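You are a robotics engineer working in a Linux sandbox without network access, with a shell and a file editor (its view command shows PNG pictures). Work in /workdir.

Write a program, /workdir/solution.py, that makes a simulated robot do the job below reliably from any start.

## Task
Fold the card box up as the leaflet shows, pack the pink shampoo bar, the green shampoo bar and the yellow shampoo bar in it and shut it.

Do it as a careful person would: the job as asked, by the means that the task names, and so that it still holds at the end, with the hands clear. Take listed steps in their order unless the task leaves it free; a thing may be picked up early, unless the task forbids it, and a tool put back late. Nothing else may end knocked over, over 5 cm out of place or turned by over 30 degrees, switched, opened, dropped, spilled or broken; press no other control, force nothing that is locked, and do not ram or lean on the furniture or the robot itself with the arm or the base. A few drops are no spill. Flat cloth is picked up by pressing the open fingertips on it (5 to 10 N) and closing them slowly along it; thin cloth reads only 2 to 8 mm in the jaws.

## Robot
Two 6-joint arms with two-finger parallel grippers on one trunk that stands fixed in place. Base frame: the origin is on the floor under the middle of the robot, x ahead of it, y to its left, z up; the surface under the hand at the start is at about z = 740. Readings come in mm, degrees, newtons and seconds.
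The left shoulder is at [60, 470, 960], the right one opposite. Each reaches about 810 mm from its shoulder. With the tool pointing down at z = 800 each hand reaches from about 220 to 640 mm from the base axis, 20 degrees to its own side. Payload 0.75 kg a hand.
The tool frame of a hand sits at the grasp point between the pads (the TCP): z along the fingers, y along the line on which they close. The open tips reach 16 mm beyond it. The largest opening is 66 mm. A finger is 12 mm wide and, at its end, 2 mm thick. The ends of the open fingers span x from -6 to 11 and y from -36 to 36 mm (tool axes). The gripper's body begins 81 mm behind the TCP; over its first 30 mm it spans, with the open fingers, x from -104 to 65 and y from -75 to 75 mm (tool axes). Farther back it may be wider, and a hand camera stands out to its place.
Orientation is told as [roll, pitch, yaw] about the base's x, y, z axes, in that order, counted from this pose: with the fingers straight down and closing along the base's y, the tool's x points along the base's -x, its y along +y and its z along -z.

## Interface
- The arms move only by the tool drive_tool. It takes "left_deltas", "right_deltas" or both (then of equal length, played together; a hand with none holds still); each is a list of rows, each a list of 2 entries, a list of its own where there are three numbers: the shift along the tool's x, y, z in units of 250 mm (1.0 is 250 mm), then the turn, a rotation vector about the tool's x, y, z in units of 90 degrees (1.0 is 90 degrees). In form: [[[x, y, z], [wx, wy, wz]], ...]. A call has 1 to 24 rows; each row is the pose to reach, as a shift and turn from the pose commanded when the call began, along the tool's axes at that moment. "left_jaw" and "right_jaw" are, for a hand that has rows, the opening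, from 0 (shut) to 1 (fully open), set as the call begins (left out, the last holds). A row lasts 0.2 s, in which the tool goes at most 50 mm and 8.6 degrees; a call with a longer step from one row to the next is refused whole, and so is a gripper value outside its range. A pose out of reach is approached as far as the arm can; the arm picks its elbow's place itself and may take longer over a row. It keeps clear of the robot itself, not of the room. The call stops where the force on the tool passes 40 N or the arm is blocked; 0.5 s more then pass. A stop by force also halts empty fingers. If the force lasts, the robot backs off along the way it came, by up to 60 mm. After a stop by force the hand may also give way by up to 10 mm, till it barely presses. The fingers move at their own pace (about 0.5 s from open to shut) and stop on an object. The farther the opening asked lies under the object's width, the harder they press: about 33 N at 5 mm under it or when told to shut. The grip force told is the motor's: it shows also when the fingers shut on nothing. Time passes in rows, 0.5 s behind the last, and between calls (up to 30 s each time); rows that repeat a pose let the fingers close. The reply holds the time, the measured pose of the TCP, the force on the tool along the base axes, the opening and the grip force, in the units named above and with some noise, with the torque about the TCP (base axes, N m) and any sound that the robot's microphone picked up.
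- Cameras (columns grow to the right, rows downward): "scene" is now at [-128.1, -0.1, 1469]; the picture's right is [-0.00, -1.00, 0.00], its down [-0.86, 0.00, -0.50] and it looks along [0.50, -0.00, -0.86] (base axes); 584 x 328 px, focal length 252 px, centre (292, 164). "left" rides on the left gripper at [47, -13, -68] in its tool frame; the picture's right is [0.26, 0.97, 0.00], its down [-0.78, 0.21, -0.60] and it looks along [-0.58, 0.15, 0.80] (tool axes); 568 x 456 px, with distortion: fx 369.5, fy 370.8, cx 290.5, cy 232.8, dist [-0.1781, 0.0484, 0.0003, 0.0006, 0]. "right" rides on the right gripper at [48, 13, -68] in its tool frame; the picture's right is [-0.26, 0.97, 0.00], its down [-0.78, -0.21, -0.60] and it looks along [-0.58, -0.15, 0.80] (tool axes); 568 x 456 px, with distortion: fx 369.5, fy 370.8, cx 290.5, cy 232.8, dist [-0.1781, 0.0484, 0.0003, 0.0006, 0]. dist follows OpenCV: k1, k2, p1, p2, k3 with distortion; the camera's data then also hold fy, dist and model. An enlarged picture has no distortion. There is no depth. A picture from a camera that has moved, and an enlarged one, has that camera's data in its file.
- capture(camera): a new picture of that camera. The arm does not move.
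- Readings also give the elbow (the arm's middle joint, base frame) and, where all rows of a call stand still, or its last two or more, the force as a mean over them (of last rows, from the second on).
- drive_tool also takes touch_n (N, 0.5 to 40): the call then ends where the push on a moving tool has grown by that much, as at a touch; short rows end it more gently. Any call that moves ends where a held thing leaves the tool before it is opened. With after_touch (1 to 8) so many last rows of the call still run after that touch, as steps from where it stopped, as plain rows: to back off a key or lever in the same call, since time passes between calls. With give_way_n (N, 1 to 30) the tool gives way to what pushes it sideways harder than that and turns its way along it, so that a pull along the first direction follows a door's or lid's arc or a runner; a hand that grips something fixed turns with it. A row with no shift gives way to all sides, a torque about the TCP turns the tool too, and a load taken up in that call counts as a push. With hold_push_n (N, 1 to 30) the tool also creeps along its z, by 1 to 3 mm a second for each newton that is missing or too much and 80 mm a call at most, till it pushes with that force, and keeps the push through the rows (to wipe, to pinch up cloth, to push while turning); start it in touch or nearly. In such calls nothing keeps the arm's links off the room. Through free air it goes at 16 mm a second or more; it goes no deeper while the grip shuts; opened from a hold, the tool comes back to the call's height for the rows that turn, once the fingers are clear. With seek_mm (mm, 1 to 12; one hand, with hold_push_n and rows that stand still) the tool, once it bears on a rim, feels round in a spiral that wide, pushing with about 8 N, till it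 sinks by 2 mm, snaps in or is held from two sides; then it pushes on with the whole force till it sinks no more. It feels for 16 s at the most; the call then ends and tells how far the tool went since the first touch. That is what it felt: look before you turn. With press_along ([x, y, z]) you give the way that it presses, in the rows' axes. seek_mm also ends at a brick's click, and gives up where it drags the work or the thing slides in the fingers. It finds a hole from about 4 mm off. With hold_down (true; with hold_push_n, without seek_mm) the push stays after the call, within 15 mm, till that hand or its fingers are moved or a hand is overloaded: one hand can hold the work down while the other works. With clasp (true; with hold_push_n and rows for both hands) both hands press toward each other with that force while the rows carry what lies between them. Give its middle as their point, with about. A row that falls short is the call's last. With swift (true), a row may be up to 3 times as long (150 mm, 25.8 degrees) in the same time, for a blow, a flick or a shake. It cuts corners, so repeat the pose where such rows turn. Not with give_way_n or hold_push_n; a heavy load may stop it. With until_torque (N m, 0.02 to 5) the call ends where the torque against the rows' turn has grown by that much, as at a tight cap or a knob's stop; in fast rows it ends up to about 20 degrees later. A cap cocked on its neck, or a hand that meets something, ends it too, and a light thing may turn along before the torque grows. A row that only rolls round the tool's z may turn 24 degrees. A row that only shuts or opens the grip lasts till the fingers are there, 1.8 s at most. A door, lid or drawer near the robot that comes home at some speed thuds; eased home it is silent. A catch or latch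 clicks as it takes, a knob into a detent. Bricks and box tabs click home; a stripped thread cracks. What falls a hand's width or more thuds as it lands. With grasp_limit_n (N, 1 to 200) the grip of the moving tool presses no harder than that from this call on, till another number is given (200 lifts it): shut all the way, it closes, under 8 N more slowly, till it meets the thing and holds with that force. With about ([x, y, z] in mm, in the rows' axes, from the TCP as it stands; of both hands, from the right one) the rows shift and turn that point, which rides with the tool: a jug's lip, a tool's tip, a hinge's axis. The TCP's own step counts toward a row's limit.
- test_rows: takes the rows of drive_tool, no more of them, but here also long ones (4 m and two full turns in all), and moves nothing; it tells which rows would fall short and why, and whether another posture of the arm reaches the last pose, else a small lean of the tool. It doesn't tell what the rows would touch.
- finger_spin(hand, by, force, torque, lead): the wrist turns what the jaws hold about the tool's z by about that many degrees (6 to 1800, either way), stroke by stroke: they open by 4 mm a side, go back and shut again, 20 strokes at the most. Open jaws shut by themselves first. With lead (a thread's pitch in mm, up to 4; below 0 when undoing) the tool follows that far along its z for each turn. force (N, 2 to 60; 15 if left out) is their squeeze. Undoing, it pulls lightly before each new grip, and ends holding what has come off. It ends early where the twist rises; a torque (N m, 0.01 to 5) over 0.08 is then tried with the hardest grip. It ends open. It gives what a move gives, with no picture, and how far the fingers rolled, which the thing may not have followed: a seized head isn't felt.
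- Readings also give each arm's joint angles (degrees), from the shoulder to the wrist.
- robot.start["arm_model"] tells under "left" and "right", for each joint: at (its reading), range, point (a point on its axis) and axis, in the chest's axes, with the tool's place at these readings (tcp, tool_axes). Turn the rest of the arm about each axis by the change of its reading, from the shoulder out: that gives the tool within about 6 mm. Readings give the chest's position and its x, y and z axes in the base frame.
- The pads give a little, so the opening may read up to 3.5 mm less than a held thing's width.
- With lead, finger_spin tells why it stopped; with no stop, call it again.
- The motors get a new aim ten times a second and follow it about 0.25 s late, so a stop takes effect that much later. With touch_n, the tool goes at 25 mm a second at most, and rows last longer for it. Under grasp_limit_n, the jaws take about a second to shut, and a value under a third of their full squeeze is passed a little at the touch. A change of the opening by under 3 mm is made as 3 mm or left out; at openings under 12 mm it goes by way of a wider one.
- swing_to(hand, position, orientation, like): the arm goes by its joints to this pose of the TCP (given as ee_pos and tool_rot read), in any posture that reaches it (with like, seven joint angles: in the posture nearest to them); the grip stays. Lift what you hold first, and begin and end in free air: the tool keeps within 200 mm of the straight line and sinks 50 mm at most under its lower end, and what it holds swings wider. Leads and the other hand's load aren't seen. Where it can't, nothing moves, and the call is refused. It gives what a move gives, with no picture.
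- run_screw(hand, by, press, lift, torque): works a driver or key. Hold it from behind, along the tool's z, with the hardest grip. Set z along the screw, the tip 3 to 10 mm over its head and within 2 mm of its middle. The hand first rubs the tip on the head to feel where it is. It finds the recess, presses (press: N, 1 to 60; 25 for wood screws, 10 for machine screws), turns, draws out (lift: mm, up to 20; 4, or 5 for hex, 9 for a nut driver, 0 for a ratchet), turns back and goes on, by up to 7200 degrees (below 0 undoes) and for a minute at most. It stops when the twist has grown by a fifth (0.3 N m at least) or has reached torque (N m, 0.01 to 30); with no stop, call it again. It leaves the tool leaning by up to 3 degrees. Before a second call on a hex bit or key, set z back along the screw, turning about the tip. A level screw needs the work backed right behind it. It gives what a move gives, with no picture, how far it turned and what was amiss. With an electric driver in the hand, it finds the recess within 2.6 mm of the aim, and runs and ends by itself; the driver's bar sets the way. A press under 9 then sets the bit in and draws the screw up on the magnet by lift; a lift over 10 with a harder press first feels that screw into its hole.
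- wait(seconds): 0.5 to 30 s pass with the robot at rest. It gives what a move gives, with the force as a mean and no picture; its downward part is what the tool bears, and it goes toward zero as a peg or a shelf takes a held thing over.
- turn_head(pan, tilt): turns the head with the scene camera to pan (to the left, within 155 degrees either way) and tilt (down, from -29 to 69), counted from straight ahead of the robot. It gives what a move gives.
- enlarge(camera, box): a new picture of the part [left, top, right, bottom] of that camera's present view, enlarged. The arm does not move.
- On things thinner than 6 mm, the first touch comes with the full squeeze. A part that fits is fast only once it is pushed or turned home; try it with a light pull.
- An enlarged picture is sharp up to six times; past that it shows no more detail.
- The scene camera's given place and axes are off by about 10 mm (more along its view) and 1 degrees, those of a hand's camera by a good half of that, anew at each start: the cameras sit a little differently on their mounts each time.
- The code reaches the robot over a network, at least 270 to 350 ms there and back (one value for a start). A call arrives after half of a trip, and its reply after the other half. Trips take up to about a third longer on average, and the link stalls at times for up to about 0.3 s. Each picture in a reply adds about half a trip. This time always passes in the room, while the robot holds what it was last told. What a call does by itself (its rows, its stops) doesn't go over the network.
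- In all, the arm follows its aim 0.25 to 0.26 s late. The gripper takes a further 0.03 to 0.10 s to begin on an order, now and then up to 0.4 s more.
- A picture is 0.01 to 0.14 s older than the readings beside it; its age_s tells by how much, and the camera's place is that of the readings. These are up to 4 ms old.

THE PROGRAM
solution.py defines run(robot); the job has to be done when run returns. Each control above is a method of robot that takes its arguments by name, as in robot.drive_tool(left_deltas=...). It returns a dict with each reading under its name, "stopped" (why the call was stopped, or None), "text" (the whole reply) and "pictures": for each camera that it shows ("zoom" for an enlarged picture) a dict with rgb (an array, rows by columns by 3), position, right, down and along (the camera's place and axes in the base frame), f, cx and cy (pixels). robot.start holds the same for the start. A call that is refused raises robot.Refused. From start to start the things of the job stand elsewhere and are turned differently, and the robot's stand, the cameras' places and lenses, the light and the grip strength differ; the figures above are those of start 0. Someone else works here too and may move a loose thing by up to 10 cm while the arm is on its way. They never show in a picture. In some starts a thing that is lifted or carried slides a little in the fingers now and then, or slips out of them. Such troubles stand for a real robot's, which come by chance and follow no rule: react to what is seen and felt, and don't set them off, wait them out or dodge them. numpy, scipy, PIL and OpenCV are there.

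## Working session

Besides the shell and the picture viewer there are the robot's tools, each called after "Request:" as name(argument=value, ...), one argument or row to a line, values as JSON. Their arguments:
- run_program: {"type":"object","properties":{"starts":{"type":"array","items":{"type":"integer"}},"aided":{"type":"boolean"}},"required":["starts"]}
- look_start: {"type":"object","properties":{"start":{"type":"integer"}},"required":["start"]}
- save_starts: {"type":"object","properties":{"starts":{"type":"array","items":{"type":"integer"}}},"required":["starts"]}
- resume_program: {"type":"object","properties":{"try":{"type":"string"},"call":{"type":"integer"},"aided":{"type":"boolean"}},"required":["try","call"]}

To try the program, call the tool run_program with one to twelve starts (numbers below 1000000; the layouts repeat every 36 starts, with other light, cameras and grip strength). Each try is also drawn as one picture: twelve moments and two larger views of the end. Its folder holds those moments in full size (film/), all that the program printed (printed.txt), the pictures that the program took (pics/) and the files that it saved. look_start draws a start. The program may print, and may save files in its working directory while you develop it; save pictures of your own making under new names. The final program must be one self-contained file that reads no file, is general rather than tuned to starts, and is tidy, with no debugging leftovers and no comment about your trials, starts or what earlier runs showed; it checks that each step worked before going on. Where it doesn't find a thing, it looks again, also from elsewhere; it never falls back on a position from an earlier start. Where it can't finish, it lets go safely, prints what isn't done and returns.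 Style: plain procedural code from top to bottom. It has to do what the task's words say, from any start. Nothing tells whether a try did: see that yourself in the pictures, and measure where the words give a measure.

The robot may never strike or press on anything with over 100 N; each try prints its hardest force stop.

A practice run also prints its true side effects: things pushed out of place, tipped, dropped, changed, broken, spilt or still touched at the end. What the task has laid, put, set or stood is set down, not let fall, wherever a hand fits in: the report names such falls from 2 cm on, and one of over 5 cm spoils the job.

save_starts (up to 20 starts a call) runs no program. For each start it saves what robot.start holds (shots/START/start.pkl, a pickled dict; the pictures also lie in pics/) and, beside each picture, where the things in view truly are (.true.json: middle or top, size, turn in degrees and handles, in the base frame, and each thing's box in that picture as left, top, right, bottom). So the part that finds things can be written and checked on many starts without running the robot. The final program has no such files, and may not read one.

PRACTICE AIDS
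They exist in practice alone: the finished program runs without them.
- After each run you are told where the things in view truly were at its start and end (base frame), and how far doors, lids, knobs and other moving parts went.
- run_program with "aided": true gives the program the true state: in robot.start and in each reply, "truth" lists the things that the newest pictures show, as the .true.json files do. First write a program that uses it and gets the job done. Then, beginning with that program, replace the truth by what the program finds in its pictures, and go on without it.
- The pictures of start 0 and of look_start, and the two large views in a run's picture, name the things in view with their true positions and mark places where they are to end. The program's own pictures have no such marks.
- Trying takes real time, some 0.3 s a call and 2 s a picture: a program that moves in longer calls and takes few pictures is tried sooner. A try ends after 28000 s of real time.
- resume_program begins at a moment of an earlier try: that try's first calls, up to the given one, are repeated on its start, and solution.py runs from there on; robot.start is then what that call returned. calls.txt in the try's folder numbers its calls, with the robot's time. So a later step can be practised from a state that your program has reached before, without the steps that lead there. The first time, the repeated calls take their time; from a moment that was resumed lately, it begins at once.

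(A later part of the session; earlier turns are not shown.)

```bash
cd /workdir; ls; ls dev runs
```

```text
cal.pkl
dev
geo.py
lay.py
m.png
mont.py
pics
runs
shots
solution.py
start0
t.py
t2.py
t3.py
dev:
e1.py
e10.py
e11.py
e2.py
e3.py
e4.py
e5.py
e6.py
e7.py
e8.py
e9.py
flat.py
kin.py
lib0.py
lib1.py
lib2.py
lib3.py
vis.py

runs:
002_start1
004_start1
005_start1
006_start1
007_start1
008_start8
009_start1
010_start8
011_start8
012_start8
013_start0
013_start8
014_start8
015_start8
016_start8
017_start8
018_start8
019_start8
020_start8
021_start8
022_start8
023_start8
024_start8
025_start8
026_start8
```

```bash
cd /workdir; cat dev/lib3.py; echo ------; cat dev/e11.py
```

```text
import numpy as np, json, warnings, pickle
from scipy.spatial.transform import Rotation as Rot
warnings.simplefilter('ignore')
np.set_printoptions(precision=1,suppress=True,linewidth=200)
R0=np.diag([-1.,1.,-1.])
A=lambda *v: np.array(v,float)
UP=A(0,0,1)
def rpy2R(r): return Rot.from_euler('xyz',r,degrees=True).as_matrix()@R0
def R2rpy(R): return Rot.from_matrix(R@R0).as_euler('xyz',degrees=True)
def rv(v): return Rot.from_rotvec(np.radians(v)).as_matrix()
def logR(R): return np.degrees(Rot.from_matrix(R).as_rotvec())
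def unit(v): v=np.asarray(v,float); return v/np.linalg.norm(v)
def frame(z,y):
    z=unit(z); y=np.asarray(y,float); y=unit(y-z*(y@z)); return np.column_stack([np.cross(y,z),y,z])
def _rot(a,t):
    K=np.array([[0,-a[2],a[1]],[a[2],0,-a[0]],[-a[1],a[0],0.]]); return np.eye(3)+np.sin(t)*K+(1-np.cos(t))*K@K
def fk(h,q):
    s=1 if h=='left' else -1
    ax=[[0,0,-s],[0,1,0],[0,1,0],[-s,0,0],[0,1,0],[-s,0,0]]
    off=[[60,470*s,960],[0,0,0],[59.55,0,300],[0,0,0],[300,0,0],[0,0,0]]
    R=np.eye(3); p=np.zeros(3); P=[];Z=[]
    for i in range(6):
        p=p+R@off[i]; P.append(p); Z.append(R@ax[i])
        R=R@_rot(ax[i],np.radians(q[i]-(90 if i==2 else 0)))
    return p+R[:,0]*199.7,R@np.array([[0,0,1.],[0,1,0],[-1,0,0]]),np.array(P),np.array(Z)
def ik(h,p,R,q):
    q=np.array(q,float)
    for _ in range(25):
        a,Ra,P,Z=fk(h,q); e=np.r_[p-a,200*np.radians(logR(R@Ra.T))]
        if np.abs(e).max()<0.02: break
        J=np.vstack([np.cross(Z,a-P).T,200*Z.T]); q+=np.degrees(np.linalg.solve(J.T@J+25*np.eye(6),J.T@e))
    return q
FRIC=A(.22,.75,.55,.25,.22,.3)
def sag(h,q):
    p,R,P,Z=fk(h,q); lev=lambda x,j:(np.cross(x-P[j],-UP)@Z[j])/1000*9.81
    hand=p-R[:,2]*110-R[:,0]*15
    return A(0,.16*(lev(P[2],1)*.9+lev(P[4],1)*.45+lev(hand,1)*.65),.2*(lev(P[4],2)*.45+lev(hand,2)*.65),.9*.65*lev(hand,3),.08*.65*lev(hand,4),0)
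class G: pass
g=G()
H=('left','right')
CAL={8:{'left':A(-.25,-.19,.03,1.55,-.25,1.71),'right':A(-1.7,-1.3,1.45,4.25,-.17,1.8)}}
def init(robot,cal=None):
    g.dq=CAL[cal] if cal is not None else {h:np.zeros(6) for h in H}
    g.robot=robot; g.T={}; g.log=[]; upd(robot.start)
    g.C={h:read(h) for h in H}; g.W={h:pose(h) for h in H}; g.q={h:qm(h) for h in H}; g.s={h:np.zeros(6) for h in H}; g.b={h:np.zeros(6) for h in H}
def upd(r):
    g.r={**getattr(g,'r',{}),'truth':None,**r}
    for t in r.get('truth') or []: g.T[t['name'].replace('card box ','')]=t
    return r
def read(h): return np.array(g.r[h+'_ee_pos'],float), rpy2R(g.r[h+'_tool_rot'])
def qm(h): return ik(h,*read(h),np.delete(g.r[h+'_joint angles'],2))+g.dq[h]
DP={'left':A(0,0,-.4),'right':A(0,0,2.8)}
def pose(h):
    p,R=fk(h,qm(h))[:2]; return p-DP[h],R
def swing(h,p,R,**k):
    p=np.array(p,float); c=p+A(0,0,7)
    upd(g.robot.swing_to(hand=h,position=[float(x) for x in c],orientation=[float(x) for x in R2rpy(R)],**k)); g.C[h]=(c,R)
    g.W[h]=pose(h); g.q[h]=qm(h); g.s[h]=np.zeros(6); g.b[h]=np.zeros(6)
    return go(h,p,R)
def show(h,tag=''):
    r=g.r; p,R=pose(h)
    print(tag,h[0],'t',r['t'],'p',p.round(1),'e',(p-g.W[h][0]).round(1),logR(R@g.W[h][1].T).round(1),'F',np.round(r[h+'_contact_force']),'w',r[h+'_width'],(r['stopped'] or '')[:80])
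def interp(a,b,step,astep):
    w=logR(b[1]@a[1].T); n=int(np.ceil(max(np.linalg.norm(b[0]-a[0])/step,np.linalg.norm(w)/astep,1e-6)))
    return [(a[0]+(b[0]-a[0])*k/n,rv(w*k/n)@a[1]) for k in range(1,n+1)]
KP=A(80,200,240,55,110,20)
def ff(h,q,F):
    p,R,P,Z=fk(h,q); return np.degrees(np.cross(Z,(p+16*R[:,2]-P)/1000)@F/KP)
def path(P,step=30,astep=6,jaw={},hold=0,force={},**kw):
    rows={}
    for h,W in P.items():
        c=g.W[h]; rows[h]=[]; q=g.q[h]; s=g.s[h]; last=g.C[h]
        for w in W:
            f=w[2] if len(w)>2 else force.get(h); w=(np.array(w[0],float),w[1])
            for x in interp(c,w,step,astep):
                q2=solve(h,x[0]+DP[h],x[1]); assert margin(q2)>0,('reach',h,x[0],q2)
                if q2[4]<12 or abs(q2[3]-q[3])>60: q2=ik(h,x[0]+DP[h],x[1],q)
                s=np.clip(s+(q2-q)/0.25,-1,1); q=q2
                cm=fk(h,q-g.dq[h]-sag(h,q)+FRIC*s+g.b[h]+(ff(h,q,f) if f is not None else 0))[:2]
                for y in interp(last,cm,48,8.4): rows[h].append((y,x,q,s))
                last=cm
            c=w
    n=max(len(r) for r in rows.values())+hold
    for h in rows: rows[h]+=[rows[h][-1]]*(n-len(rows[h]))
    for i in range(0,n,24):
        a={}
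        for h in rows:
            p,R=g.C[h]
            a[h+'_deltas']=[[(R.T@(y[0][0]-p)/250).tolist(),(logR(R.T@y[0][1])/90).tolist()] for y in rows[h][i:i+24]]
            if h in jaw: a[h+'_jaw']=float(np.clip(jaw[h]/66,0,1))
        upd(g.robot.drive_tool(**a,**kw))
        for h in rows: g.C[h],g.W[h],g.q[h],g.s[h]=rows[h][i:i+24][-1]
        g.log.append(dict(C=dict(g.C),W=dict(g.W),force=force,r={k:v for k,v in g.r.items() if k not in('text','pictures')}))
        if g.r['stopped']:
            print('STOP',g.r['stopped'])
            for h in rows: g.C[h]=read(h); g.W[h]=pose(h); g.q[h]=qm(h); g.s[h]=np.zeros(6)
            break
    return g.r
def go(h,p,R=None,jaw=None,**kw):
    return path({h:[(p,g.W[h][1] if R is None else R)]},jaw={} if jaw is None else {h:jaw},**kw)
def by(h,d,**kw): return go(h,g.W[h][0]+d,**kw)
def grip(h,w,n=3,**kw): return path({h:[g.W[h]]},jaw={h:w},hold=n-1,**kw)
def trim(h):
    g.b[h]=g.b[h]+0.8*(g.q[h]-qm(h)); return go(h,*g.W[h])
def land(h,step=4,mx=60,press=0):
    "down until the tool lags; returns z read at contact"
    e0=pose(h)[0][2]-g.W[h][0][2]
    for k in range(int(mx/step)):
        by(h,A(0,0,-step)); e=pose(h)[0][2]-g.W[h][0][2]
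        if k==0: e0=min(max(e0,e),2)
        if e-e0>2.5: break
    z=pose(h)[0][2]; p=g.W[h][0].copy(); p[2]=z-e0-press; go(h,p); return z
def cap(c): return upd(g.robot.capture(camera=c))
def zoom(X,half=260):
    p=g.scene; d=np.array(X,float)-p['position']; z=d@p['along']; u=p['f']*(d@p['right'])/z+p['cx']; v=p['f']*(d@p['down'])/z+p['cy']; w=p['f']*half/z
    return upd(g.robot.enlarge(camera='scene',box=[int(u-w),int(v-w*.56),int(u+w),int(v+w*.56)]))
def head(pan,tilt):
    upd(g.robot.turn_head(pan=pan,tilt=tilt)); g.scene=cap('scene')['pictures']['scene']
def ang(tag=''):
    T={t['name'].replace('card box ',''):t for t in g.r.get('truth') or []}
    b=T.get('card box',{})
    print(tag,'   box',b.get('centre'),b.get('yaw'),b.get('tilt'),{n:t['now'] for n,t in T.items() if abs(t.get('now',0))>0.4})
def B(u,v,z):
    b=g.T['card box']; return A(b['centre'][0],b['centre'][1],740+z)+rv([0,0,b['yaw']])@A(u,v,0)
def D(u,v,z): return rv([0,0,g.T['card box']['yaw']])@A(u,v,z)
def lean(d,t,ysign=1):
    "tool pointing down and along horizontal d by t deg; y (times ysign) in that plane, pointing up/ahead"
    d=unit(d); t=np.radians(t)
    return frame(d*np.sin(t)-UP*np.cos(t),ysign*(d*np.cos(t)+UP*np.sin(t)))
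def log(tag):
    g.log.append(dict(tag=tag,C=dict(g.C),W=dict(g.W),r={k:v for k,v in g.r.items() if k not in('text',)}))
def dump(): pickle.dump(g.log,open('log.pkl','wb'))
QLO=A(-175,-104,2,-175,-105,-175); QHI=A(175,70,178,175,126,175)
def solve(h,p,R):
    "closed form, wrist bent down; None if out of reach"
    s=1 if h=='left' else -1
    w=np.asarray(p,float)-R[:,2]*199.7-A(60,470*s,960); r=np.hypot(w[0],w[1]); d=np.hypot(r,w[2]); a=np.hypot(59.55,300)
    if d>a+300-0.5 or d<60: return None
    q1=-s*np.degrees(np.arctan2(w[1],w[0]))
    up=np.degrees(np.arctan2(w[2],r)+np.arccos((a*a+d*d-9e4)/(2*a*d))); dn=np.degrees(np.arctan2(w[2],r)-np.arccos((9e4+d*d-a*a)/(600*d)))
    q2=90-up-11.227; q3=90-dn-q2
    M=(_rot([0,0,-s],np.radians(q1))@_rot([0,1,0],np.radians(-dn))).T@R@np.array([[0,0,-1.],[0,1,0],[1,0,0]])
    e=Rot.from_matrix(M).as_euler('XYX',degrees=True)
    return A(q1,q2,q3,-s*e[0],e[1],-s*e[2])
def margin(q): return -99 if q is None else min((q-QLO).min(),(QHI-q).min())
def travel(h,p,R,**kw):
    p=np.array(p,float)
    q1=solve(h,p+DP[h],R); assert margin(q1)>0,('travel',h,p,q1)
    q0=g.q[h]; n=int(np.abs(q1-q0).max()/3)+1
    W=[fk(h,q0+(q1-q0)*k/n)[:2] for k in range(n+1)]
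    zmin=min(W[0][0][2],W[-1][0][2])
    W=[(A(a[0],a[1],max(a[2],zmin))-DP[h],b) for a,b in W]
    K=[W[0]]
    for i in range(1,n+1):
        if i==n or np.linalg.norm(W[i+1][0]-K[-1][0])>38 or np.linalg.norm(logR(W[i+1][1]@K[-1][1].T))>7.2: K.append(W[i])
    return path({h:K[1:]},step=40,astep=7.5,**kw)
CAMP={'left':np.array([47.,-13,-68]),'right':np.array([48.,13,-68])}
def _camR(s):
    M=np.array([[s*0.26,0.97,0],[-0.78,s*0.21,-0.60],[-0.58,s*0.15,0.80]]).T
    u,_,v=np.linalg.svd(M); return u@v
CAMR={'left':_camR(1),'right':_camR(-1)}

def Bx(u,v,z): return g.bp+g.bR@A(u,v,z)
def Dx(u,v,z): return g.bR@A(u,v,z)
def setbox(x,y,yaw): g.bp=A(x,y,740); g.bR=rv([0,0,yaw])
def inbox(p): return g.bR.T@(p-g.bp)
def tip(h,side=0,P=None,w=None):
    p,R=P or pose(h); w=g.r[h+'_width'] if w is None else w
    return p+R@A(0,side*w/2,16)
def tcp(t,R,side=0,w=0): return t-R@A(0,side*w/2,16)
def watch(h,X,d,dist=190):
    "point the hand camera at X from direction d (unit, from X to camera)"
    best=None; al=-unit(d)
    for a in range(0,360,15):
        Rc=frame(al,rv(al*a)@np.cross(al,A(.3,.2,1))); R=Rc@CAMR[h].T; p=X-al*dist-R@CAMP[h]; q=solve(h,p,R)
        if margin(q)<6 or q[4]<10 or (R[:,0]*A(0,0,1)).sum()>0.6 or (p+16*R[:,2])[2]<765: continue
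        sc=Rc[2,1]+abs(q[3])/400
        if best is None or sc<best[0]: best=(sc,p,R)
    travel(h,best[1]+A(0,0,60),best[2]); go(h,best[1])

def sync(h):
    p,R=read(h); p=p+A(0,0,15)
    upd(g.robot.swing_to(hand=h,position=[float(x) for x in p],orientation=[float(x) for x in R2rpy(R)])); g.C[h]=(p,R)
    g.W[h]=pose(h); g.q[h]=qm(h); g.s[h]=np.zeros(6); g.b[h]=np.zeros(6)

def rebox():
    b=g.T['card box']; setbox(b['centre'][0],b['centre'][1],b['yaw'])
def st(tag,h,*names):
    b=g.T['card box']
    print(tag,'w%.1f f%.0f'%(g.r[h+'_width'],g.r[h+'_finger_force']),inbox(tip(h,1)),inbox(tip(h,-1)),'F',np.round(g.r[h+'_contact_force']),b['centre'],b['yaw'],b['tilt'],[g.T[n]['now'] for n in names])
def sc(t): return np.sin(np.radians(t)),np.cos(np.radians(t))
def pick(h,p,R):
    "R or R turned half round its z, whichever is nearer the middle of the last joint"
    c=[R,R@np.diag([-1.,-1,1])]; return min(c,key=lambda R:abs(solve(h,p,R)[5]))

SH={'left':A(60,470,0),'right':A(60,-470,0)}
def out(h,p): return unit((p-SH[h])*A(1,1,0))
def hold(h,p,N=15,t=45,az=0):
    for t in range(t,0,-2):
        R=lean(rv([0,0,az])@out(h,p),t); q=solve(h,tcp(p,R),R)
        if q is not None and q[4]>15 and abs(q[3])<80: break
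    R=pick(h,tcp(p,R),R)
    travel(h,tcp(p+UP*60,R),R,jaw={h:0}); go(h,tcp(p+UP*6,R)); go(h,tcp(p,R),force={h:-UP*N},hold=1)
def leave(h,up=70): go(h,pose(h)[0]+UP*up)
def drag(h,at,to,N=7):
    p=Bx(*at,3); hold(h,p,N,15); R=g.W[h][1]; d=A(*to,740)-g.bp
    go(h,tcp(p+d,R),force={h:-UP*N+unit(d)*N*.7},step=15,hold=1); st('dragged',h); leave(h); rebox()
------
def side(h,sg,name,top=160):
    rebox(); hold('left',Bx(-sg*20,-42,3),16); st('hold','left'); rebox()
    v=38
    R=frame(Dx(-sg*sc(5)[0],0,-sc(5)[1]),Dx(sg,0,0)); 
    R=pick(h,Bx(sg*119,v,20),R); print('x side',R[:,0])
    s=1 if R[:,1]@Dx(sg,0,0)>0 else -1
    print(solve(h,Bx(sg*119,v,20),R))
    def P(u,z,fu=0,fz=0): return tcp(Bx(sg*u,v,z),R,s,66),R,Dx(sg*fu,0,fz)
    def Q(th,r,f=0,n=0): a,b=sc(th); return P(96.5+r*b,1.5+r*a,-f*b-n*a,-f*a+n*b)
    travel(h,*P(148,60)[:2],jaw={h:66})
    for k in range(3):
        rebox(); path({h:[P(148,40),P(148,6),P(148,0,0,-5)]},hold=1); st('down',h,name)
        path({h:[P(141.5,0,-11,-6)]},step=4,hold=2); st('edge',h,name)
        for a,b in ((0,12),(12,24),(24,48)):
            path({h:[Q(t,45,7,2) for t in np.linspace(a,b,5)[1:]]}); st('th%d'%b,h,name)
            if g.T[name]['now']<b/3: leave(h,40); break
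        else: break
    path({h:[Q(55,41,3,3),Q(65,35,0,3),Q(80,30,0,4),Q(95,30,0,5)]}); st('th95',h,name)
    path({h:[Q(t,32,0,6) for t in range(105,top+1,5)]},hold=1); st('top',h,name)
    path({h:[Q(t,32) for t in range(top-10,85,-10)]+[P(115,40),P(115,70)]}); st('free',h,name); leave('left')
def run(robot):
    init(robot,8); setbox(400.3,9.2,171.6)
    try:
        sync('left'); sync('right')
        travel('left',[330,400,1000],R0)
        head(-15,55)
        drag('right',(0,20),(350,-150)); travel('right',[330,-330,900],R0)
        side('right',-1,'left side')
        drag('right',(0,20),(390,-150)); travel('right',[330,-330,900],R0)
        side('right',1,'right side',170)
        travel('left',[330,400,1000],R0); travel('right',[330,-450,950],R0); zoom(Bx(0,40,0))
    finally: dump()
```

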